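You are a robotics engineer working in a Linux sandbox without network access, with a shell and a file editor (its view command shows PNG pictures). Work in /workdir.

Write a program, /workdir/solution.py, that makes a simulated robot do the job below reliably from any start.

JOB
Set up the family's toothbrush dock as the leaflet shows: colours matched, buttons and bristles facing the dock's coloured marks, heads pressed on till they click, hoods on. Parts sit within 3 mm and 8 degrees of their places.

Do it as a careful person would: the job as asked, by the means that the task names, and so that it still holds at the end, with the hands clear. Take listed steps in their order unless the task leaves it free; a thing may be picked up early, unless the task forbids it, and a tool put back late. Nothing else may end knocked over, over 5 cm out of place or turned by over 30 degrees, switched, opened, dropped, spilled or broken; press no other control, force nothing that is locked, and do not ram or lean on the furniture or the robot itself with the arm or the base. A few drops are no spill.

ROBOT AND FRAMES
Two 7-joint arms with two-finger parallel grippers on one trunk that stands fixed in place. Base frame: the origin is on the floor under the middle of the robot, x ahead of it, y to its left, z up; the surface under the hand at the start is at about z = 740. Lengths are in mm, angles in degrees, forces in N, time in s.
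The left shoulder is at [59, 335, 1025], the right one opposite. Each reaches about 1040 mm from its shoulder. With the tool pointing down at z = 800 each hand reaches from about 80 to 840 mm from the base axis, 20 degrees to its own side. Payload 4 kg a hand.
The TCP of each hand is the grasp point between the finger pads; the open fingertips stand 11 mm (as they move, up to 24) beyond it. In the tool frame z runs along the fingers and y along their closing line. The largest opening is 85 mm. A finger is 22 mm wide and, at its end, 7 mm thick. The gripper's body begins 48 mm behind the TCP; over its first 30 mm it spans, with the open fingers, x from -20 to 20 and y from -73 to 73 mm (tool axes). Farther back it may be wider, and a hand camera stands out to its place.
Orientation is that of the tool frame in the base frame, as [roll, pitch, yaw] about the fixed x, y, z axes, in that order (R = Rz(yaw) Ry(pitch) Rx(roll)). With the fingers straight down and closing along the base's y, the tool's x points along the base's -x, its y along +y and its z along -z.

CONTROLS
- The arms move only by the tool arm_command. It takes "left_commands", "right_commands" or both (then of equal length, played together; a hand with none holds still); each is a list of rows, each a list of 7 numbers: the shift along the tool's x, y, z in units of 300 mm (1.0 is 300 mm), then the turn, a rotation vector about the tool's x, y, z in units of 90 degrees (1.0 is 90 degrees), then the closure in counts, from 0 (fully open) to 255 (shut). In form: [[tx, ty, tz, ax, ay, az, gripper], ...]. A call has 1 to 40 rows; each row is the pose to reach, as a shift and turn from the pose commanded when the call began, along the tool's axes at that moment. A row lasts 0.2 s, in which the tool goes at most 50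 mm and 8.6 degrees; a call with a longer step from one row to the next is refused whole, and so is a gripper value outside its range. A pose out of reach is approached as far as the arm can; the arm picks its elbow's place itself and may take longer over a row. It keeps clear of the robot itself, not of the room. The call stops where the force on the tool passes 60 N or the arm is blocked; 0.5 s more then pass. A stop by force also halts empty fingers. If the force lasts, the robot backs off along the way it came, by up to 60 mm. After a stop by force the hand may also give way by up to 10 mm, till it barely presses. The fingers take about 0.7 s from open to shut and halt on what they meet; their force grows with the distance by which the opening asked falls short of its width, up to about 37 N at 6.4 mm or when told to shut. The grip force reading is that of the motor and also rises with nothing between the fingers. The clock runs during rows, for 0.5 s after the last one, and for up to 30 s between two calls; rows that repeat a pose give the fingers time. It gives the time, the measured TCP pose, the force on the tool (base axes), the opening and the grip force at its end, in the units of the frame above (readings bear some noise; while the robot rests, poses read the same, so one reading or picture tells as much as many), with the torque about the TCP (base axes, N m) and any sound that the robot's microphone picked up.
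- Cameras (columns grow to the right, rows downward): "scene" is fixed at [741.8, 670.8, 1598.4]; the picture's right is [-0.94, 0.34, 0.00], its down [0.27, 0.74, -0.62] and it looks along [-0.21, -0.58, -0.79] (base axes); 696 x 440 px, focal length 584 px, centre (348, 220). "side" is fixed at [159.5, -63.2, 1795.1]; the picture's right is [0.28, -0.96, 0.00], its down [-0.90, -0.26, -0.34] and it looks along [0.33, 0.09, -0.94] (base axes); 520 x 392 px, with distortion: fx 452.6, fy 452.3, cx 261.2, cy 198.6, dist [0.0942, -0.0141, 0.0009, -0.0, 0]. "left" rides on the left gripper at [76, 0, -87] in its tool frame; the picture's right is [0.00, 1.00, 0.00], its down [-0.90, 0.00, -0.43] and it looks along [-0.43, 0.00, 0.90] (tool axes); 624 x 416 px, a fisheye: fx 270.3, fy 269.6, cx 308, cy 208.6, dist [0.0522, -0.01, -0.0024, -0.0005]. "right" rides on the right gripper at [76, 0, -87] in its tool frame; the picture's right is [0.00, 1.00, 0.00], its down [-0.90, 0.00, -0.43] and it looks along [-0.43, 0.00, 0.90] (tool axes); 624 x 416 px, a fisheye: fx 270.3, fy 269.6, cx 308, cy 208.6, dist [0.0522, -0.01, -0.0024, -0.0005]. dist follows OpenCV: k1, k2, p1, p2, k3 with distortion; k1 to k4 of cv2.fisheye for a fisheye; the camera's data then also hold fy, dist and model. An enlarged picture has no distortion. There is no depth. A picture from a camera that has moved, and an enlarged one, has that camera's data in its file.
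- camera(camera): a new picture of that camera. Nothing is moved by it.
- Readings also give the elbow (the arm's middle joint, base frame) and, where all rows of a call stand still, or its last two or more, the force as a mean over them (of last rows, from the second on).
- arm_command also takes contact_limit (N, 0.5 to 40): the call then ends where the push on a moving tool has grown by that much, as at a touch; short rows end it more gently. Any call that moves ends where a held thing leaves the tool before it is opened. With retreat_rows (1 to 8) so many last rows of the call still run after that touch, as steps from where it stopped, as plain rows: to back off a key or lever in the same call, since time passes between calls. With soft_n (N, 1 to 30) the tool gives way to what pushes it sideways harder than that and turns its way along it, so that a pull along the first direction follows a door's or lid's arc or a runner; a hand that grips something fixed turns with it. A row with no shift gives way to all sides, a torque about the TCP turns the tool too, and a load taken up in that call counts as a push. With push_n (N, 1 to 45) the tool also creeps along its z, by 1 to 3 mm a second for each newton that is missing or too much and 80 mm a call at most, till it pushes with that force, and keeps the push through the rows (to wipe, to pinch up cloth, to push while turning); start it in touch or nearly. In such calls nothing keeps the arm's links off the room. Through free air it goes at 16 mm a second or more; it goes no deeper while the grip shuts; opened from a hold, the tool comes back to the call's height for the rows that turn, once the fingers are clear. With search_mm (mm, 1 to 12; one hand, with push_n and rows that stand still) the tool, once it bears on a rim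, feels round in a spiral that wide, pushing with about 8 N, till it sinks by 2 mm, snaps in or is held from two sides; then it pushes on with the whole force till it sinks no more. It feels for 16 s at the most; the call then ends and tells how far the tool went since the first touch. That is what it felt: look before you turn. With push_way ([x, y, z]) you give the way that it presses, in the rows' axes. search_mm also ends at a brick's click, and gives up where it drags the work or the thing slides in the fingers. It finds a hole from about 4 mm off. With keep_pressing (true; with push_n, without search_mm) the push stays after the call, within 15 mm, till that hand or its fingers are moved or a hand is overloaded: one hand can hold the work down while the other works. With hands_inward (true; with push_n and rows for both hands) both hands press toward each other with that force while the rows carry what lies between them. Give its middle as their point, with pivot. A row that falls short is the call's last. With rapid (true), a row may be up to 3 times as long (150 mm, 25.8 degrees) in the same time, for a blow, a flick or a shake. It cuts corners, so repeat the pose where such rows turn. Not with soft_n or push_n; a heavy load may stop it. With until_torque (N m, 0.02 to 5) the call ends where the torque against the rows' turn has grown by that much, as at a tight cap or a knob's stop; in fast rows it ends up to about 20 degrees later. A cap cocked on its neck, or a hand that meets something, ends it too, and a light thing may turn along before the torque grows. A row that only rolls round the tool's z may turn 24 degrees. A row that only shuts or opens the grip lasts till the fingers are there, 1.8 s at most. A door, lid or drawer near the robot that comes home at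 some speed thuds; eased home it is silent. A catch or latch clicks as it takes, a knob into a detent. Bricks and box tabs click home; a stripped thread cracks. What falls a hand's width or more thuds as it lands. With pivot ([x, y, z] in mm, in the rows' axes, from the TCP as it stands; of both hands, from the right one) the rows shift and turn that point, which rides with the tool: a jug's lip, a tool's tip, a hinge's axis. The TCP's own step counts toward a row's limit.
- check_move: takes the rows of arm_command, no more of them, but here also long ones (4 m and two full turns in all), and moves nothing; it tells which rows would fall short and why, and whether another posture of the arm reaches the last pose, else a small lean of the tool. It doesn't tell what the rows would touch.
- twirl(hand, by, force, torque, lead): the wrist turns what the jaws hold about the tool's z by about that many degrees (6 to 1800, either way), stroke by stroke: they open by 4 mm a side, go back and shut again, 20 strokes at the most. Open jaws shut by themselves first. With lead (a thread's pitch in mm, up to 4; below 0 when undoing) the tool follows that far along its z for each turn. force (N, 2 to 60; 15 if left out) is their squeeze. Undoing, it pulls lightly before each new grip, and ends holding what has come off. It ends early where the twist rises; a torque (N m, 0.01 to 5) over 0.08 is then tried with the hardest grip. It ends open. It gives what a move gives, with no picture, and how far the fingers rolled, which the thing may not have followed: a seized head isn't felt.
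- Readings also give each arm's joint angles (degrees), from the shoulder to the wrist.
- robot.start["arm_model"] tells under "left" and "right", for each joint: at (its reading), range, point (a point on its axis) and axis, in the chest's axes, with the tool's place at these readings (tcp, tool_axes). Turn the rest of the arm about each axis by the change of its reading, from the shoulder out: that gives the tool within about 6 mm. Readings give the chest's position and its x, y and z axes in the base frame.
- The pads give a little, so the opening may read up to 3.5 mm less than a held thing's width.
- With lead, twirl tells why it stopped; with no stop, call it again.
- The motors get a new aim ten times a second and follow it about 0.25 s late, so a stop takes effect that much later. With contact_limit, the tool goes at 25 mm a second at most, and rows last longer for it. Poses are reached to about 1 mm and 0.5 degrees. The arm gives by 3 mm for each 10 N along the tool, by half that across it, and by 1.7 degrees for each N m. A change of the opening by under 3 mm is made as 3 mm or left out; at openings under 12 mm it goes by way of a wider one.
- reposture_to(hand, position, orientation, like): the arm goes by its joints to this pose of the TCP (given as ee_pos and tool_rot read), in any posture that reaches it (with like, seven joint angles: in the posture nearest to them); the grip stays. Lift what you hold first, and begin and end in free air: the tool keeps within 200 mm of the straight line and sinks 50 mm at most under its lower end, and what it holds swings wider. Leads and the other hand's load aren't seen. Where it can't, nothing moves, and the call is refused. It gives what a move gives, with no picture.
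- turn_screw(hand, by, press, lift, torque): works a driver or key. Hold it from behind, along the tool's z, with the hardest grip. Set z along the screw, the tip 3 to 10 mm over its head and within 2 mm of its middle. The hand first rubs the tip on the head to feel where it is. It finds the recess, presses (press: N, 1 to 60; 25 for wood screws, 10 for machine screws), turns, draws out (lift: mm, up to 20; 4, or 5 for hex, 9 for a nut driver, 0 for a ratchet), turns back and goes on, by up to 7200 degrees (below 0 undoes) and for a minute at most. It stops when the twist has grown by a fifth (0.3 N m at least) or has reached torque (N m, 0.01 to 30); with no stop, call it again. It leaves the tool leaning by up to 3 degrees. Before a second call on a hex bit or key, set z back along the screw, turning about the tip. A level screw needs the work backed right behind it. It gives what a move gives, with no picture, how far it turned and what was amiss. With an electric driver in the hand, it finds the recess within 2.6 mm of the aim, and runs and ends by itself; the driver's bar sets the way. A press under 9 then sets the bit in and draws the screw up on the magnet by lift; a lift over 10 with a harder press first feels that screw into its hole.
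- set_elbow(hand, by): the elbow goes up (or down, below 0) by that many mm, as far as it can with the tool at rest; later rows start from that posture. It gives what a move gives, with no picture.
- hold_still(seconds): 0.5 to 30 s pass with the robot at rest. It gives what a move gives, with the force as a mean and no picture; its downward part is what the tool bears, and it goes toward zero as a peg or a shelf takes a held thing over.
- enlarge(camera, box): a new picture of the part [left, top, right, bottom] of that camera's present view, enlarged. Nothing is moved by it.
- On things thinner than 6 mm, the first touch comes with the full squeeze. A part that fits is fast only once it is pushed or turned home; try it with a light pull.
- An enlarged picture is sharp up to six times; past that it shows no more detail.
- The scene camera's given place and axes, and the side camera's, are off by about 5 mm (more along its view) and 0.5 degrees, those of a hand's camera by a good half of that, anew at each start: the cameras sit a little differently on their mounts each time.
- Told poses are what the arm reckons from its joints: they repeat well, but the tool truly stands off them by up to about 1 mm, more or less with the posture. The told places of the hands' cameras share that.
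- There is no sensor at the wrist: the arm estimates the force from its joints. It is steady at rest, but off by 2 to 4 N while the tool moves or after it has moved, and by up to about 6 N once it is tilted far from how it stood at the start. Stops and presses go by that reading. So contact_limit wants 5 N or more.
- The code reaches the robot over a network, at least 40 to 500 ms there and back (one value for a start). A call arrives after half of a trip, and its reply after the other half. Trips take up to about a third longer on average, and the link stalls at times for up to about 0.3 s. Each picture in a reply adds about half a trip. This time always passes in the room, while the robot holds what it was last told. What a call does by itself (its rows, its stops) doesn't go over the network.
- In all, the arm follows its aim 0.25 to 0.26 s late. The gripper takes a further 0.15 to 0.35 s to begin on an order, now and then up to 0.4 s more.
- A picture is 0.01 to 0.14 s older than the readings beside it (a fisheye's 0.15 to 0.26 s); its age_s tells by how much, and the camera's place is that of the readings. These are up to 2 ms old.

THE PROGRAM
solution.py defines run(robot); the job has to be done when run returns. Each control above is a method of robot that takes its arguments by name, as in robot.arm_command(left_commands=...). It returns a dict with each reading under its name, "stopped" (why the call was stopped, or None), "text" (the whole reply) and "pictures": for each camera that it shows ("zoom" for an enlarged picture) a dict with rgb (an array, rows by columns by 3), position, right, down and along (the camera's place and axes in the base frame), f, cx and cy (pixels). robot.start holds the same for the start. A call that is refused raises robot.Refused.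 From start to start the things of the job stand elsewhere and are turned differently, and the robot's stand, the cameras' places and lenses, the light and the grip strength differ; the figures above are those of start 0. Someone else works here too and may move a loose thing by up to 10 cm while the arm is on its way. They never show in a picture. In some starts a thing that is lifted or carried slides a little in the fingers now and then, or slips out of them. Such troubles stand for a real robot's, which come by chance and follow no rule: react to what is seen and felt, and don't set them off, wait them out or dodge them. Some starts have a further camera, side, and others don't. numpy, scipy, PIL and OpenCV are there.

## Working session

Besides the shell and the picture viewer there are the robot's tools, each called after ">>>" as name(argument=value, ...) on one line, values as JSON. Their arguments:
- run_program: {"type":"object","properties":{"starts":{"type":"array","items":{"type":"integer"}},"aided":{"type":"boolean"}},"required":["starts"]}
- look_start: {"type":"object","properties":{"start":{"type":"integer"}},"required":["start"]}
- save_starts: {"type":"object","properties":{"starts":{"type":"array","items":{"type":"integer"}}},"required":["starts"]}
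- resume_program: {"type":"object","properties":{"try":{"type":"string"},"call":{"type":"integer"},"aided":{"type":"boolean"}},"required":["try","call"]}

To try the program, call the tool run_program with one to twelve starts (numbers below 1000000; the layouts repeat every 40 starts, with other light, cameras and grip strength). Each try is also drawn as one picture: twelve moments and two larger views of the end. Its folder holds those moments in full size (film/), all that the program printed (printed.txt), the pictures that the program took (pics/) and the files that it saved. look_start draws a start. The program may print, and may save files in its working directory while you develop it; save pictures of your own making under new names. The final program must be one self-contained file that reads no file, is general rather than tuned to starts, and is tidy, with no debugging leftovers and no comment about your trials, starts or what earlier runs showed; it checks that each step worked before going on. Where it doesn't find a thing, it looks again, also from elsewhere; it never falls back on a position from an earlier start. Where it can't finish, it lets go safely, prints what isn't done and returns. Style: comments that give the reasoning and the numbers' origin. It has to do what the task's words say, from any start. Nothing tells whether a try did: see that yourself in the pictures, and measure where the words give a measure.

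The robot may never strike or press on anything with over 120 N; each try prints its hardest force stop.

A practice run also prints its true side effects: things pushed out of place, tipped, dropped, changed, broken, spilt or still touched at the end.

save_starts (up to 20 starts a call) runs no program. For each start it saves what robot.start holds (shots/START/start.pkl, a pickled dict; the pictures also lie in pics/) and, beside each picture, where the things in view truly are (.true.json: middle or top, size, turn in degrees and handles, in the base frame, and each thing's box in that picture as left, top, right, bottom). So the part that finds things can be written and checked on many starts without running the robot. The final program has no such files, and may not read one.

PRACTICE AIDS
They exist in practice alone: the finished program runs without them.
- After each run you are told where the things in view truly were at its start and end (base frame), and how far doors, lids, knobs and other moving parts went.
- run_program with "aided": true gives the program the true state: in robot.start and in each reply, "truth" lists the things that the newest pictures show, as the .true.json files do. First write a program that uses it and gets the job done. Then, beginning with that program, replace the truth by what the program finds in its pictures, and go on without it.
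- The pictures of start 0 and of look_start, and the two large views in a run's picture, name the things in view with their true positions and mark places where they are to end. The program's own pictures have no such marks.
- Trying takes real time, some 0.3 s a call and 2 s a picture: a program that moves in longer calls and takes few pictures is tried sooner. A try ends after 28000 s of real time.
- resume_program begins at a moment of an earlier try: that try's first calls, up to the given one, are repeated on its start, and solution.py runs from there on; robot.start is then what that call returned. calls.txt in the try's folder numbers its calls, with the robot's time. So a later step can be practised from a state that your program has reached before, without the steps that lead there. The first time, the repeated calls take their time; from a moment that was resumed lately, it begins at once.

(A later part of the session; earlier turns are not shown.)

```bash
cd /workdir && cat dev/src/50_plan.py
```

```text
# ---------------------------------------------------------------------------------------------
# The things, the room they make up, and planning in it
# ---------------------------------------------------------------------------------------------

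# grip_z:   height of the grip on the part; the pads reach at most `grip_depth` lower. That keeps
#           them off a handle's button and, with a ring, off the table.
# faces:    (azimuth of the hand, y of the grip's middle, width) for a part that isn't round.
# width:    of a round part. squeeze: how far the asked opening falls short of the width.
# period:   the turn about its axis after which it fits the same; 0 if any turn does.
# seat:     its foot when in place, from the socket's middle at table height.
# entry:    how far above its seat it first meets what takes it.
# binds:    from this height above its seat on it is well in, and may grip what takes it.
# rests:    the ways other than upright in which it can lie, as the direction that is then down.
# patch:    length and width of the patch of paint that it shows when it lies.
Kind = collections.namedtuple(
    "Kind", "name height grip_z grip_depth faces width squeeze period seat entry binds rests patch")
BEAKERS = Kind("beaker", 80, 75, 13, None, 55.5, 4, 0, (0, 0, 22), 12, 6, ((1, 0, -0.054),), (65, 50))
HANDLES = Kind("handle", 169, 117, 11, None, 26.5, 9, 360, (0, 0, 9), 25, 18, ((1, 0, 0),), (124, 26))
RINGS = Kind("collar ring", 8, 6, 4.3, None, 17.2, 5, 0, (0, 0, 148.8), 29, 5.5, ((1, 0, 0),), (15, 12))
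HEADS = Kind("head", 74, 63, 9, ((90, 0.3, 12), (270, 0.3, 12), (0, -4.7, 15.2), (180, -4.7, 15.2)),
             None, 9, 360, (0, 0, 158), 20, 15,
             ((0, 1, 0.07), (0, -1, -0.1), (1, -0.15, 0.015), (-1, -0.15, 0.015)), (74, 10))
HOODS = Kind("hood", 28, 17, 10, ((90, 0, 17.5), (270, 0, 17.5), (0, 0, 20.5), (180, 0, 20.5)),
             None, 4.5, 180, (0, -4.8, 207), 25, 18, ((1, 0, 0), (0, 1, 0), (0, 0, 1)), (24, 19))
STEPS = (BEAKERS, HANDLES, RINGS, HEADS, HOODS)
TILTS = (-38, -30, -15, 0, 10, 20, 30, 38, 46, 54, 62)  # beyond these the hand's body meets the table
AZIMUTHS = np.arange(0, 360, 15.0)


def shape_of(kind, colour):
    if kind in (HANDLES, RINGS):
        return (handle_shape if kind is HANDLES else ring_shape)(colour)
    return {BEAKERS: BEAKER, HEADS: HEAD, HOODS: HOOD}[kind]


def surface(shape, spacing):
    """Points all over a shape, about `spacing` apart."""
    points = np.vstack([piece.surface(spacing) for piece in solids(shape)])
    return points[np.unique((points / (0.6 * spacing)).round(), axis=0, return_index=True)[1]]


@functools.lru_cache(None)
def hand_points(opening):
    fingers = finger_shape(opening)
    corners = [piece.corners for piece in fingers]
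    return np.vstack([*corners, surface(fingers[:4], 4), surface(fingers[4:], 7), surface(HAND_BODY, 11)])


class Body:
    """Something that stands in the room. When it is lost, its pose is where it was last seen."""

    def __init__(self, name, shape, T):
        self.name, self.shape, self.pose, self.lost, self.reliefs = name, shape, T, False, {}
        self.paint = shape[0].paint
        self.corners = np.vstack([piece.corners for piece in shape])

    def __str__(self):
        return self.name

    def points(self):
        return surface(self.shape, 6)

    def relief(self, margin):
        """The cells that it covers when grown by `margin`, and the height of its top there."""
        key = margin, self.pose.tobytes()
        if key not in self.reliefs:
            corners = apply(self.pose, self.corners)[:, :2]
            cells = np.nonzero(((GRID > corners.min(0) - 2 * margin) & (GRID < corners.max(0) + 2 * margin)).all(-1))
            sky = self.pose[:3, 3] + 1e5 * UP
            floor = np.column_stack([GRID[cells], np.full(len(cells[0]), TABLE_Z)])
            back = inverse(self.pose)
            share = np.min([piece.entry(apply(back, sky), apply(back, floor), margin)
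                            for piece in solids(self.shape)], axis=0)
            self.reliefs[key] = cells, sky[2] + share * (TABLE_Z - sky[2])
        return self.reliefs[key]

    def whereabouts(self, margin):
        """Like `relief`, for a thing that may have been moved by 100 mm."""
        half_x, half_y, height = self.corners.max(axis=0)
        foot = TABLE_Z if self.lost else self.pose[2, 3]
        place = upright(self.pose[:3, 3], yaw_of(self.pose))
        return footprint(place, half_x + 100 + margin, half_y + 100 + margin), foot + height + margin

    def bears(self, other):
        """Whether that thing stands over this one's footprint."""
        return (np.abs(apply(inverse(self.pose), other.pose[:3, 3])[:2]) < self.corners[:, :2].max(0)).all()


class Part(Body):
    def __init__(self, kind, colour, T):
        super().__init__(f"{colour} {kind.name}" if colour else kind.name, shape_of(kind, colour), T)
        self.kind, self.colour = kind, colour
        self.socket = None  # its x on the dock once it is in place
        self.checked = False  # it has been seen to sit there
        self.needs_press = False
        self.yaw_known = kind is not HANDLES
        self.gripped_at = None

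    def lose(self, last_seen):
        self.lost, self.socket, self.pose = True, None, last_seen
        self.yaw_known = self.kind is not HANDLES

    @property
    def middle(self):
        return apply(self.pose, self.kind.height / 2 * UP)

    @property
    def standing(self):
        return lean_of(self.pose) < 30

    @property
    def lying(self):
        return 30 <= lean_of(self.pose) < 150

    @property
    def heading(self):
        return bearing_of(self.pose[:, 2 if self.lying else 0])

    def rested(self, axes, place):
        """Its pose when it is turned like that and rests with its middle over `place`."""
        middle = axes[:, 2] * self.kind.height / 2
        return pose(place - (*middle[:2], (self.corners @ axes[2]).min()), axes)

    def faces(self):
        faces = self.kind.faces or [(azimuth, 0, self.kind.width) for azimuth in AZIMUTHS]
        if self.lying:  # the fingers close level and across its length
            _, middle, width = faces[0 if abs(self.pose[2, 0]) < 0.7 else 2]
            return [(0, middle, width), (180, middle, width)]
        return faces

    def grip_point(self, face):
        """Where it is gripped, in its own frame. Upside down, that is as far from its other end."""
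        z = self.kind.grip_z if lean_of(self.pose) < 150 else self.kind.height - self.kind.grip_z
        return np.array([0, face[1], z])

    def grasp(self, face, tilt):
        """The tool pose that takes the part by this face."""
        point = apply(self.pose, self.grip_point(face))
        # The grip's point lies `depth` over the pads' lowest corner and as far within them as can be.
        depth = min(self.kind.grip_depth, point[2] - apply(self.pose, self.corners)[:, 2].min() - 1.7)
        sine, cosine = np.sin(np.radians(abs(tilt))), np.cos(np.radians(tilt))
        from_side = min(11, 0.5 * depth / max(sine, 1e-6))
        from_tip = (depth - from_side * sine) / cosine
        on_pad = np.sign(tilt) * (from_side - 11), 0, fingertip_z(face[2]) - from_tip
        axes = tool_axes(self.heading + face[0], tilt)
        return pose(point - axes @ on_pad, axes)


def cells_of(points):
    cells = ((points[..., :2] - GRID[0, 0]) / CELL).round().astype(int)
    return tuple(np.clip(cells, 0, np.array(GRID.shape[:2]) - 1).T)


def clearances(ground, T, points):
    world = apply(T, points)
    return world[:, 2] - ground[cells_of(world)]


def lift(ground, T, points):
    """How far a thing at T has to rise for its points to clear the ground."""
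    return -clearances(ground, T, points).min()


def upright_tilt(held):
    """The tilt of the tool at which a part that it holds like that stands upright."""
    return np.degrees(np.arctan2(held[0, 2], -held[2, 2]))


def usable(tilt):
    return TILTS[0] - 4 < tilt < TILTS[-1] + 4


# A way to take a part: `spare` is how much wider than it the fingers open, `held` its pose in the
# tool frame, and `goal` the pose that it is brought to.
Plan = collections.namedtuple("Plan", "cost arm part face tilt spare held goal")


def cheapest_first(plans):
    return sorted((plan for plan in plans if plan.cost < np.inf), key=lambda plan: plan.cost)


class Room:
    """Heights over the table's cells. Nothing overhangs, so from a free pose the way up is free."""

    def __init__(self):
        self.bodies = []
        self.table = np.ones(GRID.shape[:2], bool)
        self.walls = ~self.table
        self.uncharted = 270.0  # till the table has been surveyed, the leaflet's height counts all over

    def set_table(self, table):
        """Walls may stand close round the table, except on the robot's side."""
        self.table, self.uncharted = table, 0.0
        self.walls = ~ndimage.binary_dilation(table, iterations=int(45 / CELL))
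        self.walls &= (GRID[..., 0] > 500) | (np.abs(GRID[..., 1]) > 600)

    def ground(self, margin, without=(), floor=0.8):
        chart = np.where(self.walls, 3000.0, TABLE_Z + floor + self.uncharted)
        lost = [body for body in self.bodies if body.lost]
        for body in self.bodies:
            if body not in without:
                adrift = body.lost or any(other.bears(body) for other in lost if not isinstance(other, Part))
                cells, top = body.whereabouts(margin) if adrift else body.relief(margin)
                chart[cells] = np.maximum(chart[cells], top)
        return chart

    def route(self, arm, start, end, points, margin=22, without=(), low=False):
        """Up, across and down. The wrist swings about the shoulder, so it stays within reach, and
        the hand turns the way that its last joint allows. A `low` route climbs only near its end."""
        ground = self.ground(margin, without, floor=min(margin, 12))
        ends = []
        for T in start, end:
            wrist, (azimuth, tilt) = arm.wrist(T), attitude(T)
            ends.append([bearing_of(wrist), np.hypot(*wrist[:2]), wrap(azimuth - bearing_of(wrist)), tilt, T[2, 3]])
        if gap(start, arm.pose)[0] < 5:
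            ends[0][2] = wrap(ends[0][2] + arm.sign * arm.joints[6]) - arm.sign * arm.joints[6]
        change = np.abs(np.subtract(*ends))
        count = int(max(gap(start, end)[0] / 20, change[0] / 2.5, change[2:4].max() / 5)) + 2
        path = []
        for bearing, radius, roll, tilt, z in np.linspace(*ends, count):
            axes = tool_axes(bearing + roll, tilt)
            place = arm.shoulder + radius * spin([0, 0, bearing])[:, 0] + WRIST_TO_TCP * axes[:, 2]
            path.append(pose((*place[:2], min(z, start[2, 3]) if low else z), axes))
        need = np.array([T[2, 3] + max(lift(ground, T, points), 0) for T in path])
        need[-1] = max(need[-1], end[2, 3])
        if need.max() > 1300:
            arm.shunned.append(end)
            raise Setback("no way round the walls")
        apart = np.abs(np.subtract.outer(np.arange(count), np.arange(count)))
        heights = (need - 20 * np.maximum(apart - 1, 0)).max(axis=1)  # an even ramp over each obstacle
        path = [shifted(T, (z - T[2, 3]) * UP) for T, z in zip(path, heights)]
        # Rows may be twice as long as these samples. A repeated pose keeps a corner from being cut.
        return path[:1] + path[:-1:2] + path[-1:] * 2 + [end]

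    def pose_costs(self, without):
        """A function that prices a tool pose by the arm's strain and the hand's clearance."""
        grounds = [(self.ground(margin, without), price) for margin, price in ((12, 1), (6, 4), (2.5, np.inf))]
        memo = {}

        def cost(arm, T, opening, rise):
            key = arm.side, round(opening), T.round(2).tobytes()
            if key not in memo:
                total = 0.5 * (arm.strain(T) + arm.strain(shifted(T, rise * UP)))
                for ground, price in grounds:
                    if total == np.inf or lift(ground, T, hand_points(round(opening))) <= 0:
                        break
                    total += price
                memo[key] = total
            return memo[key]

        return cost

    def picks(self, arms, part, cost=None):
        """Every way to take the part, as plans without a goal."""
        cost, found = cost or self.pose_costs([part]), []
        for arm, face, tilt in itertools.product(arms, part.faces(), TILTS):
            tool = part.grasp(face, tilt)
            # A tilt of 20 lets the camera look nearly down on the part and still see its foot.
            liking = ((tilt - (10 if part.kind is RINGS else 20)) / 25) ** 2 + (face[1] < -1)
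            total, spare = min((cost(arm, tool, face[2] + spare, 70) + price, spare)
                               for spare, price in ((16, 0), (9, 1.5)))
            found.append(Plan(total + liking, arm, part, face, tilt, spare, inverse(tool) @ part.pose, None))
        return cheapest_first(found)

    @staticmethod
    def plans(picks, goal, period, cost):
        """The ways to go on from these picks to `goal`, turned by any multiple of `period`."""
        goals = turned(goal, np.arange(0, 360, period or 15.0))
        return cheapest_first(
            pick._replace(goal=T, cost=pick.cost + cost(pick.arm, T @ inverse(pick.held), pick.face[2] + 9,
                                                        pick.part.kind.entry + 25))
            for pick in picks for T in goals)

    def elbow_room(self, without):
        """How far each cell is from the next thing and from the table's edge, up to 90 mm."""
        free = self.table & (self.ground(2.5, without) < TABLE_Z + 2)
        return np.minimum(ndimage.distance_transform_edt(free) * CELL, 90)

    def free_spots(self, part, wishes=tuple(itertools.product((470, 600), (-200, 0, 200)))):
        """Places on the table with room all round, near the wished ones (those that both hands reach)."""
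        room = self.elbow_room([part])
        return [T[:3, 3] for wish in wishes
                for T in peaks((room > 30) * (room + 200 - 0.2 * np.linalg.norm(GRID - wish, axis=-1)), 1, 0, 0)]

    def layings(self, picks, spots, leans=(0,)):
        """The ways to go on from these picks to a spot on the table, with the part at one of the leans."""
        found = []
        for part in {pick.part for pick in picks}:
            cost, ground = self.pose_costs([part]), self.ground(12, [part])
            for pick, lean in itertools.product((pick for pick in picks if pick.part is part), leans):
                tilt = wrap(upright_tilt(pick.held) + lean)
                for spot, azimuth in itertools.product(spots, AZIMUTHS) if usable(tilt) else ():
                    goal = part.rested(tool_axes(azimuth, tilt) @ pick.held[:3, :3], spot)
                    # A small part that was turned over may leave the pads lower than itself; it is
                    # then let go that far above the table.
                    tool = goal @ inverse(pick.held)
                    drop = max(TABLE_Z + 1 - apply(tool, hand_points(round(pick.face[2]))[:32])[:, 2].min(), 0)
                    if drop < 13 and lift(ground, shifted(goal, UP), part.corners) <= 0:
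                        price = pick.cost + drop / 5 + cost(pick.arm, shifted(tool, drop * UP), pick.face[2] + 9, 50)
                        found.append(pick._replace(cost=price, goal=shifted(goal, drop * UP)))
        return cheapest_first(found)

    def relays(self, arms, part, leans, onward):
        """Ways to set the part down at one of the leans so that a second grip can go on with it.
        `onward` gives the ways that go on from a list of picks."""
        stand_in, first = copy.copy(part), {}
        for plan in self.layings(self.picks(arms, part)[:40], self.free_spots(part), leans):
            stand_in.pose = plan.goal
            turn = round(stand_in.heading / 30) if part.kind.period or stand_in.lying else 0
            first.setdefault((*stand_in.middle[:2].round(), turn), plan)
        there, found = self.pose_costs([part]), []
        for plan in list(first.values())[:48]:
            stand_in.pose = plan.goal
            found += [plan._replace(cost=plan.cost + then.cost) for then in onward(self.picks(arms, stand_in, there))[:1]]
        return cheapest_first(found)

    def rightings(self, arms, part):
        """Yields the ways to stand a fallen part up, then the ways to lay it so that it can be."""
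        yield self.layings(self.picks(arms, part), self.free_spots(part, [part.middle[:2]]) + self.free_spots(part))
        yield self.relays(arms, part, (-90, 90), lambda picks: [pick for pick in picks if usable(upright_tilt(pick.held))])

    def vantages(self, arm, points, cameras, attitudes=None):
        """Free tool poses whose camera shows the points, as (price, pose), the best first.
        `cameras` are (price, place) pairs."""
        ground, hand = self.ground(22, floor=22), hand_points(85)
        found, now = [], attitude(arm.pose)[0]
        for azimuth, tilt in attitudes or itertools.product(AZIMUTHS, (0, 15, 30, 45)):
            axes = tool_axes(azimuth, tilt)
            for price, camera in cameras:
                T = pose(camera - axes @ CAMERA[:3, 3], axes)
                seen = apply(inverse(T @ CAMERA), points)
                across, down = (seen[:, :2] / np.maximum(seen[:, 2:], 1)).T
                # The fingertips stand at 0.2 below the picture's middle.
                if np.abs(across).max() < 0.7 and down.min() > -0.7 and down.max() < 0.17:
                    found.append((price + arm.strain(T) + abs(wrap(azimuth - now)) / 120, T))
        found.sort(key=lambda entry: entry[0])
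        return ((cost, T) for cost, T in found if cost < np.inf and lift(ground, T, hand) <= 0)
```

```bash
cd /workdir && cat dev/src/00_head.py dev/src/40_arm.py dev/debug.py dev/drop.py
```

```text
"""Sets up the toothbrush dock in the leaflet's order: beaker, handles, collar rings, heads, hoods.

All lengths are mm and all angles degrees. Poses are 4 x 4 matrices in the base frame.
"""
import collections
import contextlib
import copy
import functools
import itertools

import cv2
import numpy as np
from scipy import ndimage
from scipy.spatial import ConvexHull
from scipy.spatial.transform import Rotation

# ---------------------------------------------------------------------------------------------
# Poses
# ---------------------------------------------------------------------------------------------

UP = np.array([0.0, 0.0, 1.0])


def pose(position=(0, 0, 0), axes=np.eye(3)):
    T = np.eye(4)
    T[:3, :3], T[:3, 3] = axes, position
    return T


def spin(vector):
    return Rotation.from_rotvec(vector, degrees=True).as_matrix()


def spin_vector(axes):
    return Rotation.from_matrix(axes).as_rotvec(degrees=True)


def upright(position, yaw=0.0):
    return pose(position, spin([0, 0, yaw]))


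def shifted(T, by):
    return pose(T[:3, 3] + by, T[:3, :3])


def turned(T, angles, pivot=None, axis=UP):
    """T turned by each of the angles about an axis through `pivot`, or through its origin."""
    pivot = T[:3, 3] if pivot is None else pivot
    return [pose(pivot, spin(angle * axis)) @ shifted(T, -pivot) for angle in angles]


def inverse(T):
    return pose(-T[:3, :3].T @ T[:3, 3], T[:3, :3].T)


def apply(T, points):
    return np.asarray(points, float) @ T[:3, :3].T + T[:3, 3]


def bearing_of(vector):
    return np.degrees(np.arctan2(vector[1], vector[0]))


def yaw_of(T):
    return bearing_of(T[:, 0])


def lean_of(T):
    return np.degrees(np.arccos(np.clip(T[2, 2], -1, 1)))


def wrap(angle, period=360.0):
    return (angle + period / 2) % period - period / 2


def unit(vector):
    return vector / np.maximum(np.linalg.norm(vector, axis=-1, keepdims=True), 1e-9)


def gap(A, B):
    """Distance and angle between two poses."""
    return np.linalg.norm(A[:3, 3] - B[:3, 3]), np.linalg.norm(spin_vector(A[:3, :3].T @ B[:3, :3]))


def between(A, B, share):
    turn = spin(share * spin_vector(A[:3, :3].T @ B[:3, :3]))
    return pose(A[:3, 3] + share * (B[:3, 3] - A[:3, 3]), A[:3, :3] @ turn)


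def tool_axes(azimuth, tilt):
    """Fingers closing level, the camera's side facing `azimuth`; `tilt` swings the tips that way."""
    return spin([0, 0, azimuth]) @ spin([0, -tilt, 0]) @ np.diag([1.0, -1.0, -1.0])


# ---------------------------------------------------------------------------------------------
# One arm with its gripper and camera
# ---------------------------------------------------------------------------------------------

UPPER_ARM, FOREARM, WRIST_TO_TCP = 421.0, 314.6, 309.5  # from robot.start["arm_model"]
CAMERA = pose((76, 0, -87), spin([0, -25.45, 0]) @ spin([0, 0, 90]))  # in the tool frame
PARK = np.array([400.0, 480.0, 1030.0])  # the left hand's; the right one's is its mirror image


class Setback(Exception):
    """A step didn't work out; the job looks at things again and tries anew."""


def beyond(value, limit, scale):
    return (max(value - limit, 0) / scale) ** 2


def attitude(T):
    """The azimuth and tilt that tool_axes takes, for a tool that closes about level."""
    azimuth = np.degrees(np.arctan2(T[0, 1], -T[1, 1]))
    return azimuth, np.degrees(np.arctan2(T[:3, 2] @ spin([0, 0, azimuth])[:, 0], -T[2, 2]))


class Arm:
    def __init__(self, robot, side):
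        self.robot, self.side, self.sign = robot, side, 1 if side == "left" else -1
        self.shoulder = np.array([60, 330 * self.sign, robot.start["chest position"][2]])
        self.park = pose(PARK * (1, self.sign, 1), tool_axes(0, 0))
        self.eye = Eye()
        self.lens = View(robot.start["pictures"][side], self.eye)
        # The told camera and the told tool differ by a slowly changing shift of about 1 mm. All
        # poses here go by the camera, since it does the measuring.
        self.shift = np.zeros(3)
        self.read(robot.start)
        self.shift = (self.lens.told @ inverse(CAMERA))[:3, 3] - self.pose[:3, 3]
        self.commanded = self.reading
        self.asked_opening = self.opening
        self.load = self.held = None  # the thing in the fingers, and its pose in the tool frame
        self.shunned = []  # poses that proved out of reach or otherwise bad

    def read(self, reply):
        axes = Rotation.from_euler("xyz", reply[self.side + "_tool_rot"], degrees=True).as_matrix()
        self.reading = pose(reply[self.side + "_ee_pos"], axes)
        self.opening = reply[self.side + "_grip_width"]
        self.joints = np.array(reply[self.side + "_joint angles"])
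        self.force = np.array(reply[self.side + "_wrist_force"])

    @property
    def pose(self):
        return shifted(self.reading, self.shift)

    @property
    def aim(self):
        """The pose last commanded, from which the next rows count."""
        return shifted(self.commanded, self.shift)

    def wrist(self, T):
        return T[:3, 3] - WRIST_TO_TCP * T[:3, 2] - self.shoulder

    def strain(self, T):
        """0 for an easy pose, growing as joints near their ends, inf out of reach (elbow up)."""
        wrist = self.wrist(T)
        span = np.linalg.norm(wrist)
        other_arm = np.linspace(self.shoulder[:2], PARK[:2] * (1, self.sign), 4) * (1, -1)  # when parked
        room = min(np.linalg.norm(p[:2] - other_arm, axis=1).min() for p in (T[:3, 3], wrist + self.shoulder))
        if not 290 < span < 725 or room < 240 or wrist[0] < 60:
            return np.inf
        if any(np.abs(T[:3, 3] - S[:3, 3]).max() < 20 and gap(T, S)[1] < 12 for S in self.shunned):
            return np.inf
        out = wrist / span
        normal = unit(np.cross(UP, out))
        along = (UPPER_ARM ** 2 - FOREARM ** 2 + span ** 2) / (2 * span)
        elbow = along * out + np.sqrt(UPPER_ARM ** 2 - along ** 2) * np.cross(out, normal)
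        forearm = (wrist - elbow) / FOREARM
        hinge = unit(np.cross(forearm, T[:3, 2]))
        rise, twist, bend, roll = np.degrees(np.arccos(np.clip(
            [elbow @ np.cross(normal, UP) / UPPER_ARM, hinge @ normal, forearm @ T[:3, 2], -hinge @ T[:3, 1]],
            -1, 1)))
        if bend > 114 or twist > 130 or roll > 168:  # the wrist's joints end at 117 and 175
            return np.inf
        return (beyond(span, 640, 40) + beyond(380, span, 45) + beyond(bend, 98, 8) + beyond(35, bend, 12)
                + beyond(twist, 70, 25) + beyond(roll, 115, 25) + beyond(rise, 80, 12) + beyond(330, room, 60))

    def rows(self, poses, opening):
        closure = int(round(np.interp(opening, (0, 18.5, 52, 85), (255, 200, 100, 0))))  # as measured
        rows, turn = [], np.zeros(3)
        for T in poses:
            step = inverse(self.aim) @ T
            short = spin_vector(step[:3, :3])
            # Past a half turn the same rotation vector has to go on growing, not flip over.
            turn = min(short, short - 360 * unit(short), key=lambda v, last=turn: np.linalg.norm(v - last))
            rows.append([*(step[:3, 3] / 300).tolist(), *(turn / 90).tolist(), closure])
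        return {self.side + "_commands": rows}

    def can_follow(self, path):
        keep = np.unique(np.linspace(0, len(path) - 1, 40).round().astype(int))
        try:
            reply = self.robot.check_move(**self.rows([path[i] for i in keep], self.asked_opening))
        except self.robot.Refused:
            return False
        return "fall short" not in reply["text"]

    def move(self, path, step=45.0, rest=2, **options):
        """Goes through the poses. Returns the last reply, whose "stopped" tells of an early end."""
        poses = [self.aim]
        for T in path:
            start, (distance, angle) = poses[-1], gap(poses[-1], T)
            count = int(max(distance / step, angle / 6.5)) + 1
            poses += [between(start, T, (i + 1) / count) for i in range(count)]
        poses = poses[1:] + poses[-1:] * rest
        while poses:
            # Rotation vectors wrap at a half turn, so one call stays well short of that.
            count = len(list(itertools.takewhile(lambda T: gap(self.aim, T)[1] < 120, poses[:40])))
            part, poses = poses[:count], poses[count:]
            before = self.aim
            reply = self.robot.arm_command(**self.rows(part, self.asked_opening), **options)
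            self.read(reply)
            distance, angle = gap(part[-1], self.pose)
            if options and distance > 1.2 and not reply["stopped"]:
                trust = 0.0  # the tool is held back by what it presses on, and the command stands
            elif reply["stopped"] or distance > 2.5 or angle > 1.5 or gap(before, part[-1])[0] > 150:
                trust = 1.0
            else:
                trust = 0.35  # the tool lands some 0.3 mm off its aim, anew each time
            self.commanded = shifted(between(part[-1], self.pose, trust), -self.shift)
            if reply["stopped"] or (poses and (distance > 25 or angle > 8)):
                break
        return reply

    def go(self, path, step=45.0):
        """A move through free air, which has to arrive."""
        reply = self.move(path, step)
        self.check_load()
        distance, angle = gap(self.pose, path[-1])
        if reply["stopped"] or distance > 4 or angle > 2.5:
            self.shunned.append(path[-1])
            raise Setback(f"the {self.side} hand didn't get where it was sent")

    def feel(self, path, limit=7.0, step=3.0):
        """A slow move that ends at a touch. The force reading wanders by 4 N, hence the limit."""
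        reply = self.move(path, step=step, rest=1, contact_limit=limit)
        self.ease()
        return reply

    def press(self, force):
        """Pushes down, harder step by step, till there is a click. Returns whether there was one."""
        start, unloaded = self.pose, self.force[2]
        for _ in range(14):
            missing = force - (self.force[2] - unloaded)
            drift = self.pose[:3, 3] - start[:3, 3]
            if missing < 0 or drift[2] < -16:  # nothing has further than that to go
                break
            # The arm pushes with up to 3.3 N for each mm. It yields sideways too, which is steered out.
            step = -drift * (1, 1, 0) - np.clip(missing / 3.3, 2, 6) * UP
            reply = self.move([shifted(self.aim, step)], step=4, rest=1, contact_limit=28)
            if reply["stopped"] or reply.get("heard"):
                break
        self.ease()
        return bool(reply.get("heard"))

    def ease(self):
        """Takes the push off, so that the tool doesn't lunge when it comes free."""
        if gap(self.pose, self.aim)[0] > 1.2:
            self.move([self.pose], step=12)

    def grip(self, opening):
        self.asked_opening = float(np.clip(opening, 0, 85))
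        self.move([], rest=4)

    def raise_elbow(self):
        """The elbow drifts aside from move to move, and then the wrist's joints run out sooner."""
        if abs(self.joints[2]) > 25:
            with contextlib.suppress(self.robot.Refused):
                self.read(self.robot.set_elbow(hand=self.side, by=200))
                self.commanded = self.reading

    def check_load(self):
        """The fingers are asked to shut further than their load lets them, so a loss shows."""
        if self.load and self.opening < self.load.gripped_at - 2.5:
            thing, self.load = self.load, None
            thing.lose(self.pose @ self.held)
            raise Setback(f"the {thing} slipped out of the fingers")

    def view_of(self, picture):
        tool = told_pose(picture) @ inverse(CAMERA)
        self.shift += 0.4 * (tool[:3, 3] - self.pose[:3, 3])
        return View(picture, self.eye, [(finger_shape(self.opening) + HAND_BODY[:1], tool)])

    def look(self):
        return self.view_of(self.robot.camera(camera=self.side)["pictures"][self.side])

    def zoom(self, points, border):
        """An enlarged picture that shows the points with `border` mm round them."""
        camera = self.pose @ CAMERA @ self.eye.mount
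        pixels = self.lens.pixels(np.reshape(points, (-1, 3)), camera)
        nearest = np.linalg.norm(np.reshape(points, (-1, 3)) - camera[:3, 3], axis=1).min()
        size = np.array(self.lens.rgb.shape[1::-1])
        half = np.clip(np.ptp(pixels, axis=0).max() / 2 + border * self.lens.focal[0] / nearest, 40, 170)
        middle = np.clip((pixels.min(axis=0) + pixels.max(axis=0)) / 2, half, size - half)
        box = [int(v) for v in (*(middle - half), *(middle + half))]
        return self.view_of(self.robot.enlarge(camera=self.side, box=box)["pictures"]["zoom"])


# ======== debug hooks (dev builds only) ========
import pickle, time, traceback, os
np.set_printoptions(precision=1, suppress=True, linewidth=220)
_LOG = open('log.txt', 'w'); _N = [0]; _T0 = time.time(); _CALLS = [0]; _LAST = [None]; _SEEN = {}
def log(*a): print(*a, file=_LOG, flush=True)
def _s(T): return '(%.1f %.1f %.1f y%.1f l%.1f)' % (*T[:3, 3], bearing_of(T[:, 2]) if 30 < lean_of(T) < 150 else yaw_of(T), lean_of(T))
def _t(T): return '(%.1f %.1f %.1f az%.0f t%.0f)' % (*T[:3, 3], *attitude(T))
def _draw(view, shape, T, blockers, label):
    l = Outline(shape, T, view, blockers, count=150); k = 400 / max(view.rgb.shape[:2])
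    im = np.zeros((400, 400, 3), np.uint8); r = cv2.resize(view.rgb, None, fx=k, fy=k, interpolation=cv2.INTER_AREA); im[:r.shape[0], :r.shape[1]] = r[:400, :400]
    if len(l.points):
        w = max(0.5 * l.scale, 2.5); m, q = l.edges(view, w)
        for p, mm, qq in zip(l.pixels, m, q):
            cv2.circle(im, tuple(np.int32(np.round(((p + .5) * k - .5) * 16))), 12, (0, 255, 0) if qq > 0.4 and abs(mm) < 0.6 * w else (255, 0, 0), -1, cv2.LINE_AA, 4)
    cv2.putText(im, label, (3, 393), 0, 0.45, (255, 255, 0), 1, cv2.LINE_AA)
    return im
_fit = fit
_sh = lambda s: [(p.corners, p.paint, p.facing) for p in s]
def fit(shape, guess, views, spread, blockers=(), **k):
    r = _fit(shape, guess, views, spread, blockers, **k); _N[0] += 1
    who = [f.name for f in traceback.extract_stack() if not f.name.startswith('<') and f.name not in ('fit_at_rest', 'g', 'likeliest')][-2]
    log(f'    fit{_N[0]} {who} {_s(guess)}>{_s(r.pose)} s={r.support:.2f} e={r.evidence:.0f}' + (f' mount {k["eye"].mount[:3,3]} {spin_vector(k["eye"].mount[:3,:3])}' if k.get('eye') else ''))
    for i, v in enumerate(views[-3:]):
        cv2.imwrite(f'f{_N[0]:03d}_{i}.jpg', _draw(v, shape, r.pose, blockers, f'{_N[0]} {who} {r.support:.2f}')[..., ::-1], [1, 80])
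    pickle.dump(dict(who=who, shape=_sh(shape), guess=guess, pose=r.pose, support=r.support, spread=spread, k={a: b for a, b in k.items() if a != 'eye'},
                     blockers=[(_sh(s), T) for s, T in blockers if len(s) < 6],
                     views=[dict(n=v.n, told=v.told, mount=v.eye.mount, tint=v.eye.table_tint, blockers=[(_sh(s), T) for s, T in v.blockers]) for v in views]), _PK); _PK.flush()
    return r
_PK = open('fits.pkl', 'wb')
_vi = View.__init__
def _vinit(self, picture, *a, **k):
    _vi(self, picture, *a, **k); self.n = tuple(picture['position']) + (picture['f'], picture['cx'], picture['cy'])
View.__init__ = _vinit
def _wrap(cls, name, before=None, after=None):
    f = getattr(cls, name)
    def g(self, *a, **k):
        if before:
            t = before(self, *a, **k)
            if t: log(t)
        r = f(self, *a, **k)
        if after:
            t = after(self, r, *a, **k)
            if t: log(t)
        return r
    setattr(cls, name, g)
def _after_move(s, r, path, *a, **k):
    who = [f.name for f in traceback.extract_stack() if f.name not in ('g', 'go', 'feel', 'travel', '_after_move', '_dropping', 'ease')][-1]
    e = (s.pose[:3, 3] - path[-1][:3, 3]) if len(path) else ''
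    return f'      #{_CALLS[0]} {s.side[0]} {who} {_t(s.pose)} e{e} w{s.opening} F{s.force} J{s.joints.round().astype(int)}' + (f' STOP {r["stopped"].split(": ")[-1][:40]}' if r['stopped'] else '') + (f' HEARD {r["heard"]}' if r.get('heard') else '')
def _dump(s):
    d = dict(arms=[(a.eye.mount, a.eye.table_tint, a.shift, a.commanded, a.asked_opening) for a in s.arms], table=np.packbits(s.room.table), colours=s.colours,
             fixed=[(b.pose, b.lost) for b in (s.dock, s.rack, s.leaflet)],
             parts=[(STEPS.index(p.kind), p.colour, p.pose, {k: v for k, v in vars(p).items() if isinstance(v, (bool, float, int, type(None), np.floating)) and k != 'colour'}) for p in s.parts])
    pickle.dump(d, open(f'state{_CALLS[0]:04d}.pkl', 'wb'))
def _restore(s, d):
    for a, v in zip(s.arms, d['arms']): a.eye.mount, a.eye.table_tint, a.shift, a.commanded, a.asked_opening = v
    s.room.set_table(np.unpackbits(d['table'])[:GRID[..., 0].size].reshape(GRID.shape[:2]) > 0); s.colours = d['colours']
    s.dock, s.rack, s.leaflet = [Body(n, sh, v[0]) for n, sh, v in zip(('dock', 'rack', 'leaflet'), (DOCK, RACK, LEAFLET), d['fixed'])]
    s.dock.lost, s.rack.lost = d['fixed'][0][1], d['fixed'][1][1]
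    s.parts = []
    for k, c, T, more in d['parts']:
        s.parts.append(Part(STEPS[k], c, T)); vars(s.parts[-1]).update(more)
    s.room.bodies = [s.dock, s.leaflet, s.rack, *s.parts]
_wrap(Arm, 'move', after=_after_move)
_wrap(Arm, 'raise_elbow', before=lambda s: abs(s.joints[2]) > 25 and f'      elbow {s.side} J{s.joints.round().astype(int)}')
_wrap(Arm, 'can_follow', after=lambda s, r, *a: None if r else f'   check failed {s.side}: {_LAST[0]["text"].split("fall short")[-1][:12]} {_LAST[0]["text"].split("(",1)[-1][:130]}')
_wrap(Job, 'advance', before=lambda s: _dump(s) if s.colours and not any(a.load for a in s.arms) else None)
_wrap(Job, 'fill', before=lambda s, k, x: f'FILL {k.name} {x} call {_CALLS[0]} real {time.time()-_T0:.0f}')
_wrap(Job, 'find', before=lambda s, b: f'FIND {b} {_s(b.pose)} call {_CALLS[0]} real {time.time()-_T0:.0f}', after=lambda s, r, b: f'  FOUND {b} lost={b.lost} {_s(b.pose)}')
_wrap(Job, 'suspects', after=lambda s, r, *a: f'  suspects {[(round(float(o),2), p.round().tolist()) for o, p in r]} lost: {[str(b) for b in s.room.bodies if b.lost]}')
_wrap(Job, 'take', before=lambda s, p: f'  TAKE {p.part} {_s(p.part.pose)} {p.arm.side} face {np.array(p.face)} tilt {p.tilt} spare {p.spare} cost {p.cost:.1f} goal {_s(p.goal)}')
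_wrap(Job, 'put', before=lambda s, a, x, g: f'  PUT call {_CALLS[0]}')
_wrap(Job, 'check', before=lambda s, p: f'CHECK {p} {p.socket} call {_CALLS[0]}')
_wrap(Job, 'see_on_seat', after=lambda s, r, p: f'   off {None if r is None else _s(r)}')
_wrap(Job, 'drag', before=lambda s, p, t: f'  DRAG {p} {t} call {_CALLS[0]}')
_wrap(Job, 'set_down', before=lambda s, a, g: f'  SETDOWN {_s(g)} call {_CALLS[0]}')
for _n in 'measure_socket', 'measure_stack': _wrap(Job, _n, after=lambda s, r, *a: f'   seat {_s(r)}')
_wrap(Job, 'take_stock', after=lambda s, r, *a: 'PARTS ' + '; '.join(f'{p} {p.pose[:2,3].round().astype(int)}' + ' LOST' * p.lost for p in s.parts) + f' dock {_s(s.dock.pose)}')
_si = Setback.__init__
def _sinit(self, *a): _si(self, *a); log('!! SETBACK', *a, 'call', _CALLS[0])
Setback.__init__ = _sinit
_HELD = {}
def _truth(tr, r):
    things = tr['things'] if isinstance(tr, dict) else tr
    out = []; skip = None
    for arm in (_JOB[0].arms if _JOB else []):
        if arm.load and arm.side + '_ee_pos' in r:
            T = pose(r[arm.side + '_ee_pos'], Rotation.from_euler('xyz', r[arm.side + '_tool_rot'], degrees=True).as_matrix())
            mid = apply(T @ arm.held, arm.load.corners); mid = (mid.min(0) + mid.max(0)) / 2
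            same = [t for t in things if arm.load.kind.name in t['name'] and 'centre' in t and 'rack' not in t['name'] and np.linalg.norm(t['centre'] - mid) < 25]
            if same:
                skip = t = min(same, key=lambda t: np.linalg.norm(t['centre'] - mid)); loc = apply(inverse(T), t['centre'])
                key = arm.side, id(arm.load), arm.load.gripped_at, arm.load.pose.tobytes(); old = _HELD.setdefault(key, loc)
                if np.linalg.norm(loc - old) > 2.2:
                    _HELD[key] = loc; log(f'!! SLID {arm.load} by {T[:3,:3] @ (loc - old)} tool {loc - old} t{t["tilt"]} call {_CALLS[0]}')
    for t in things:
        if t is skip: continue
        c = np.array(t.get('centre', t.get('top', [0, 0, 0]))); key = (*c, t.get('yaw') or 0, t.get('tilt') or 0); old = _SEEN.setdefault(t['name'], [])
        if not any(np.abs(np.subtract(o[:3], c)).max() < 2.5 and abs(wrap(o[3] - key[3])) < 3 and abs(o[4] - key[4]) < 3 for o in old):
            old.append(key); out.append(f"{t['name'].replace('toothbrush ', '').replace('collar ', '')} {c.astype(int)} y{key[3]:.0f} t{key[4]}")
    if out: log('        truth', '; '.join(out))
class _Proxy:
    def __init__(s, r): s._r = r; s.start = r.start; s.Refused = r.Refused
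    def __getattr__(s, n):
        def call(**k):
            _CALLS[0] += 1
            try: r = getattr(s._r, n)(**k)
            except Exception as e: log('!! REFUSED', n, e); _LAST[0] = dict(text=str(e)); raise
            _LAST[0] = r
            if r.get('truth'): _truth(r['truth'], r)
            return r
        return call
_RESUME = None; _HOOK = None; _JOB = []
def run(robot):
    try:
        proxy = _Proxy(robot)
        if _RESUME:
            proxy.start = dict(robot.start); proxy.start['pictures'] = {s: robot.camera(camera=s)['pictures'][s] for s in ('left', 'right')}
        job = Job(proxy)
        if _RESUME: _restore(job, pickle.loads(_RESUME))
        _JOB.append(job)
        if _HOOK: _HOOK(job)
        else: job.work(); job.withdraw(); job.report()
    except Exception: log(traceback.format_exc()); print(traceback.format_exc()[-300:])
    log('END calls', _CALLS[0], 'real', round(time.time() - _T0))
# practice only: lets parts fall on their first way to the dock
_RNG = np.random.default_rng(_SEED if '_SEED' in globals() else 1); _DROPPED = set(); _ARMED = [False]
_PROB = {'beaker': 0.5, 'handle': 0.4, 'collar ring': 0.5, 'head': 0.6, 'hood': 0.6}
_go = Arm.go; _carry = Job.carry_to_dock
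def _dropping(self, path, step=45.0):
    if _ARMED[0] and self.load:
        _ARMED[0] = False
        k = max(int(len(path) * _RNG.uniform(0.3, 0.95)), 1); asked = self.asked_opening
        self.move(path[:k], step); self.asked_opening = self.load.gripped_at + 9
        log(f'!! DROP {self.load} at {self.pose[:3,3]} call {_CALLS[0]}')
        self.move(path[k:k + 2], step, rest=3); self.move([shifted(self.aim, 15 * UP)]); self.grip(asked); self.check_load()
    return _go(self, path, step)
def _carry2(self, arm, T):
    if id(arm.load) not in _DROPPED:
        if not _DROPPED: globals()['_RNG'] = np.random.default_rng(int(abs(arm.pose[:3, 3]).sum() * 100))
        _DROPPED.add(id(arm.load)); _ARMED[0] = _RNG.random() < _PROB[arm.load.kind.name]
    return _carry(self, arm, T)
Arm.go = _dropping; Job.carry_to_dock = _carry2
```

```bash
cd /workdir && cat lg sm; ls runs/017_start5 runs/017_start4 | head -60; ./lg 017_start5 'DROP' 60 200 | cut -c1-220 | head -90
```

```text
#!/bin/bash
# lg RUN [from-pattern] [n] : brief log
f=$(ls -d /workdir/runs/$1* | head -1)/log.txt
if [ -z "$2" ]; then grep -E "^(FILL|FIND|!!|END|Trace|[A-Za-z]*Error)|FOUND|SETDOWN|HEARD|STOP.*left the" $f | grep -v "^FILL" | cut -c1-150
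else sed -n "/$2/,\$p" $f | head -${3:-40} | cut -c1-${4:-175}; fi
#!/bin/bash
# sm RUN : one-screen summary of a run's troubles
for r in "$@"; do f=$(ls -d /workdir/runs/$r* | head -1)/log.txt; echo "== $r"
grep -E "^(FIND|!!|END|Trace|[A-Za-z.]*Error)|FOUND|SETDOWN|DRAG|suspects|off None" $f | sed 's/  */ /g; s/ call / #/; s/SETBACK //; s/lost=False //; s/ real [0-9]*//; s/\.0\b//g; s/ lost: .*//' | grep -v "^FIND" | cut -c1-125 | uniq; tail -1 $f; done
runs/017_start4:
calls.txt
f001_0.jpg
f001_1.jpg
f001_2.jpg
f002_0.jpg
f002_1.jpg
f002_2.jpg
f003_0.jpg
f003_1.jpg
f003_2.jpg
f004_0.jpg
f004_1.jpg
f004_2.jpg
f005_0.jpg
f006_0.jpg
f006_1.jpg
f007_0.jpg
f008_0.jpg
f009_0.jpg
f010_0.jpg
f011_0.jpg
f012_0.jpg
f013_0.jpg
f014_0.jpg
f015_0.jpg
f015_1.jpg
f016_0.jpg
f016_1.jpg
f016_2.jpg
f017_0.jpg
f017_1.jpg
f017_2.jpg
f018_0.jpg
f018_1.jpg
f018_2.jpg
f019_0.jpg
f020_0.jpg
f021_0.jpg
f022_0.jpg
f023_0.jpg
f024_0.jpg
f024_1.jpg
f025_0.jpg
f026_0.jpg
f027_0.jpg
f028_0.jpg
f029_0.jpg
f030_0.jpg
f031_0.jpg
f032_0.jpg
f033_0.jpg
f034_0.jpg
f035_0.jpg
f035_1.jpg
f036_0.jpg
f036_1.jpg
f036_2.jpg
f037_0.jpg
f037_1.jpg
!! DROP yellow handle at [627.5 247.2 934.2] call 127
        truth bristle hood [143 280  28] y-19 t142; yellow handle [492 212 753] y-77 t91; yellow ring [445 386 744] y-144 t0
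      #128 l carry_to_dock (627.6 247.2 933.6 az10 t20) e[-0.2  0.2 -0.1] w34.4 F[ 0.9 -0.7 -1.2] J[ -3  32 -23  92  30  44 -44] HEARD thud
        truth bristle hood [138 320  10] y-65 t90
      #129 l carry_to_dock (627.7 247.1 948.7 az10 t20) e[-0.1  0.   0. ] w34.4 F[-0.7  1.1 -0.6] J[ -3  31 -23  90  29  46 -43]
      #130 l grip (627.6 247.1 948.7 az10 t20) e w17.6 F[-0.7  1.1 -0.6] J[ -3  31 -23  90  29  46 -43]
!! SETBACK the yellow handle slipped out of the fingers call 130
FIND yellow handle (633.5 248.1 815.8 y10.1 l0.0) call 130 real 176
      #132 l look_from (523.9 172.0 952.8 az90 t0) e[ 0.4 -0.1 -0.2] w85.3 F[-0.2  2.  -2.7] J[  13   29   -9   86    5   65 -114]
      #135 l look_from (650.0 277.5 952.8 az60 t0) e[-0.5 -0.  -0.2] w85.3 F[-2.3  0.5  0.3] J[ -2  44 -15  60  11  78 -72]
      #138 l look_from (622.5 114.7 952.6 az30 t0) e[-0.2 -0.2 -0.4] w85.3 F[0.8 1.4 0.6] J[ 12  46 -20  56  15  80 -59]
  suspects [(0.73, [511.0, 217.0, 740.0]), (0.57, [450.0, 383.0, 740.0]), (0.41, [549.0, -96.0, 756.0]), (0.36, [597.0, -161.0, 756.0])] lost: ['yellow handle', 'hood']
      #141 l look_from (376.0 172.0 856.7 az60 t15) e[ 0.2 -0.8  0.4] w85.3 F[ 0.  -1.6  1.5] J[  32   24   -9  120   27   42 -122]
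      #144 l look_from (466.7 298.9 906.3 az15 t15) e[-0.4 -0.  -0. ] w85.3 F[0.6 0.  0.4] J[-16  19 -31 119  30  35 -52]
      #147 l look_from (492.0 102.1 873.4 az15 t0) e[-0.9  0.1  0.4] w85.3 F[-1.3  2.   0.2] J[  7  39 -34  92  25  57 -64]
    fit27 identify (498.5 217.7 740.0 y0.0 l0.0)>(499.0 216.9 739.3 y-1.0 l0.0) s=0.10 e=-420
    fit28 identify (573.9 233.0 753.5 y-166.0 l90.0)>(573.5 233.8 753.8 y-165.3 l90.6) s=0.92 e=719
    fit29 identify (417.5 191.2 753.5 y16.0 l90.0)>(426.0 194.2 751.6 y15.5 l88.9) s=0.41 e=13
  FOUND yellow handle lost=False (573.5 233.8 753.8 y-165.3 l90.6)
FIND hood (439.6 213.0 740.0 y75.0 l0.0) call 148 real 203
      #150 l look_from (304.9 169.9 936.7 az60 t15) e[0.7 1.  0.4] w85.3 F[ 0.1 -0.3 -0.4] J[  28   11  -23  121   22   57 -124]
      #153 l look_from (456.7 242.1 952.7 az60 t0) e[ 0.1 -0.4 -0.3] w85.3 F[-0.6 -0.6  1.1] J[ -2  20 -19 101   8  60 -80]
      #156 l look_from (469.1 73.8 935.6 az60 t15) e[-0.   0.1 -0.7] w85.3 F[-2.1  1.4 -0.4] J[  31   32  -16   87   24   68 -115]
  suspects [] lost: ['yellow collar ring', 'hood']
      #158 l park (399.3 479.5 1031.0 az0 t0) e[-0.7 -0.5  1. ] w85.3 F[ 0.9  0.  -0.6] J[-44  11 -25  98   5  72  18]
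      #160 r survey (450.4 -390.3 1059.9 az0 t10) e[ 0.4 -0.3 -0.1] w85.3 F[ 0.3  1.4 -0.3] J[ -7   5   4 100  -2  65  12]
      #163 r survey (420.1 -109.9 1059.7 az0 t10) e[ 0.1  0.1 -0.3] w85.3 F[ 0.5 -0.9  0. ] J[ 25  10 -13  94   9  68 -40]
      #166 r survey (639.5 -110.8 1089.6 az-0 t28) e[-0.5 -0.8 -0.4] w85.3 F[-0.9  0.1 -1. ] J[ 22  25  -8  73  19  58 -35]
      #169 r survey (641.2 -389.9 1090.1 az-0 t28) e[1.2 0.1 0.1] w85.3 F[ 1.9 -0.8 -0.3] J[-15  18 -10  83   1  50   6]
      #171 r park (400.1 -480.2 1030.4 az0 t-0) e[ 0.1 -0.2  0.4] w85.3 F[-0.3  3.7  1.1] J[-28  10  -5  98   1  72  23]
      #173 l survey (449.9 389.9 1059.9 az0 t10) e[-0.1 -0.1 -0.1] w85.3 F[ 0.   1.1 -1.4] J[-39   7 -32  99   2  66   6]
      #176 l survey (420.3 110.2 1060.3 az0 t10) e[0.3 0.2 0.3] w85.3 F[-1.2  1.7  1. ] J[  1  14 -44  93  18  70 -48]
      #179 l survey (639.9 109.8 1091.2 az-0 t28) e[-0.1 -0.2  1.2] w85.3 F[-0.2  0.9 -1.3] J[  6  29 -36  72  36  63 -46]
      #182 l survey (640.4 390.6 1089.0 az-0 t28) e[ 0.4  0.6 -1. ] w85.3 F[-1.9 -2.2  0.3] J[-37  24 -44  82  20  53  -9]
  suspects [] lost: ['yellow collar ring', 'hood']
!! SETBACK the hood is nowhere to be seen call 183
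FIND hood (439.6 213.0 740.0 y75.0 l0.0) call 183 real 239
      #185 l look_from (304.7 168.1 935.6 az60 t15) e[ 0.5 -0.9 -0.7] w85.3 F[ 0.6  0.1 -0.6] J[  18   13  -36  120   25   58 -129]
      #188 l look_from (456.6 242.1 953.1 az60 t0) e[ 0.  -0.3  0.1] w85.3 F[-2.5 -0.7 -2. ] J[-12  22 -33 101  14  60 -86]
      #191 l look_from (469.2 74.1 935.9 az60 t15) e[ 0.   0.4 -0.4] w85.3 F[-0.5  0.6  0.4] J[  25   34  -26   87   30   70 -120]
  suspects [] lost: ['yellow collar ring', 'hood']
      #193 l park (400.3 479.9 1030.6 az-0 t0) e[ 0.3 -0.1  0.6] w85.3 F[-0.7 -1.  -0.7] J[-61  15 -47  97  12  73  12]
      elbow left J[-61  15 -47  97  12  73  12]
      #196 r survey (449.7 -389.8 1059.8 az0 t10) e[-0.3  0.2 -0.2] w85.3 F[-0.9  1.5 -0.8] J[-20   5 -10 100  -1  66  10]
      #199 r survey (419.5 -109.7 1059.4 az0 t10) e[-0.5  0.3 -0.6] w85.3 F[-0.7 -1.8 -0.1] J[ 15  11 -25  93  12  69 -43]
      #202 r survey (639.4 -110.2 1090.1 az0 t28) e[-0.6 -0.2  0.1] w85.3 F[-0.3 -1.   0.5] J[ 14  26 -21  73  27  60 -40]
      #205 r survey (640.3 -389.7 1089.8 az-0 t28) e[ 0.3  0.3 -0.2] w85.3 F[ 1.   0.6 -1.7] J[-26  20 -26  83   9  51   0]
      #207 r park (399.8 -480.3 1030.6 az-0 t-0) e[-0.2 -0.3  0.6] w85.3 F[-1.5  2.4  2.7] J[-42  11 -21  98   4  72  20]
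      #209 l survey (450.1 389.9 1060.0 az-0 t10) e[ 0.1 -0.1  0. ] w85.3 F[-1.   1.5 -0.1] J[-41   7 -34  99   3  66   6]
      #212 l survey (420.3 110.2 1059.9 az-0 t10) e[ 0.3  0.2 -0.1] w85.3 F[-0.4  0.3 -1. ] J[  0  14 -45  93  18  70 -49]
      #215 l survey (639.9 110.1 1089.2 az0 t28) e[-0.1  0.1 -0.8] w85.3 F[-1.3 -0.7  0.1] J[  6  29 -37  72  37  63 -46]
      #218 l survey (640.1 389.8 1089.9 az0 t28) e[ 0.1 -0.2 -0.1] w85.3 F[ 0.1 -0.4 -1. ] J[-38  24 -46  82  22  53 -10]
  suspects [] lost: ['yellow collar ring', 'hood']
!! SETBACK the hood is nowhere to be seen call 219
FIND hood (439.6 213.0 740.0 y75.0 l0.0) call 219 real 274
      #221 l look_from (304.0 169.9 935.8 az60 t15) e[-0.2  1.  -0.5] w85.3 F[-2.4  1.4 -0.7] J[  17   12  -37  120   25   58 -128]
      #224 l look_from (456.5 241.9 952.7 az60 t0) e[-0.1 -0.5 -0.3] w85.3 F[-0.3  0.3 -0.1] J[-12  23 -34 101  14  61 -86]
      #227 l look_from (469.6 73.6 936.7 az60 t15) e[ 0.5 -0.1  0.5] w85.3 F[-1.5  0.2  0.7] J[  25   34  -27   87   31   70 -121]
  suspects [] lost: ['yellow collar ring', 'hood']
      #229 l park (398.9 479.6 1030.9 az0 t0) e[-1.1 -0.4  0.9] w85.3 F[ 1.6  0.  -0.3] J[-63  16 -50  97  13  73  10]
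```

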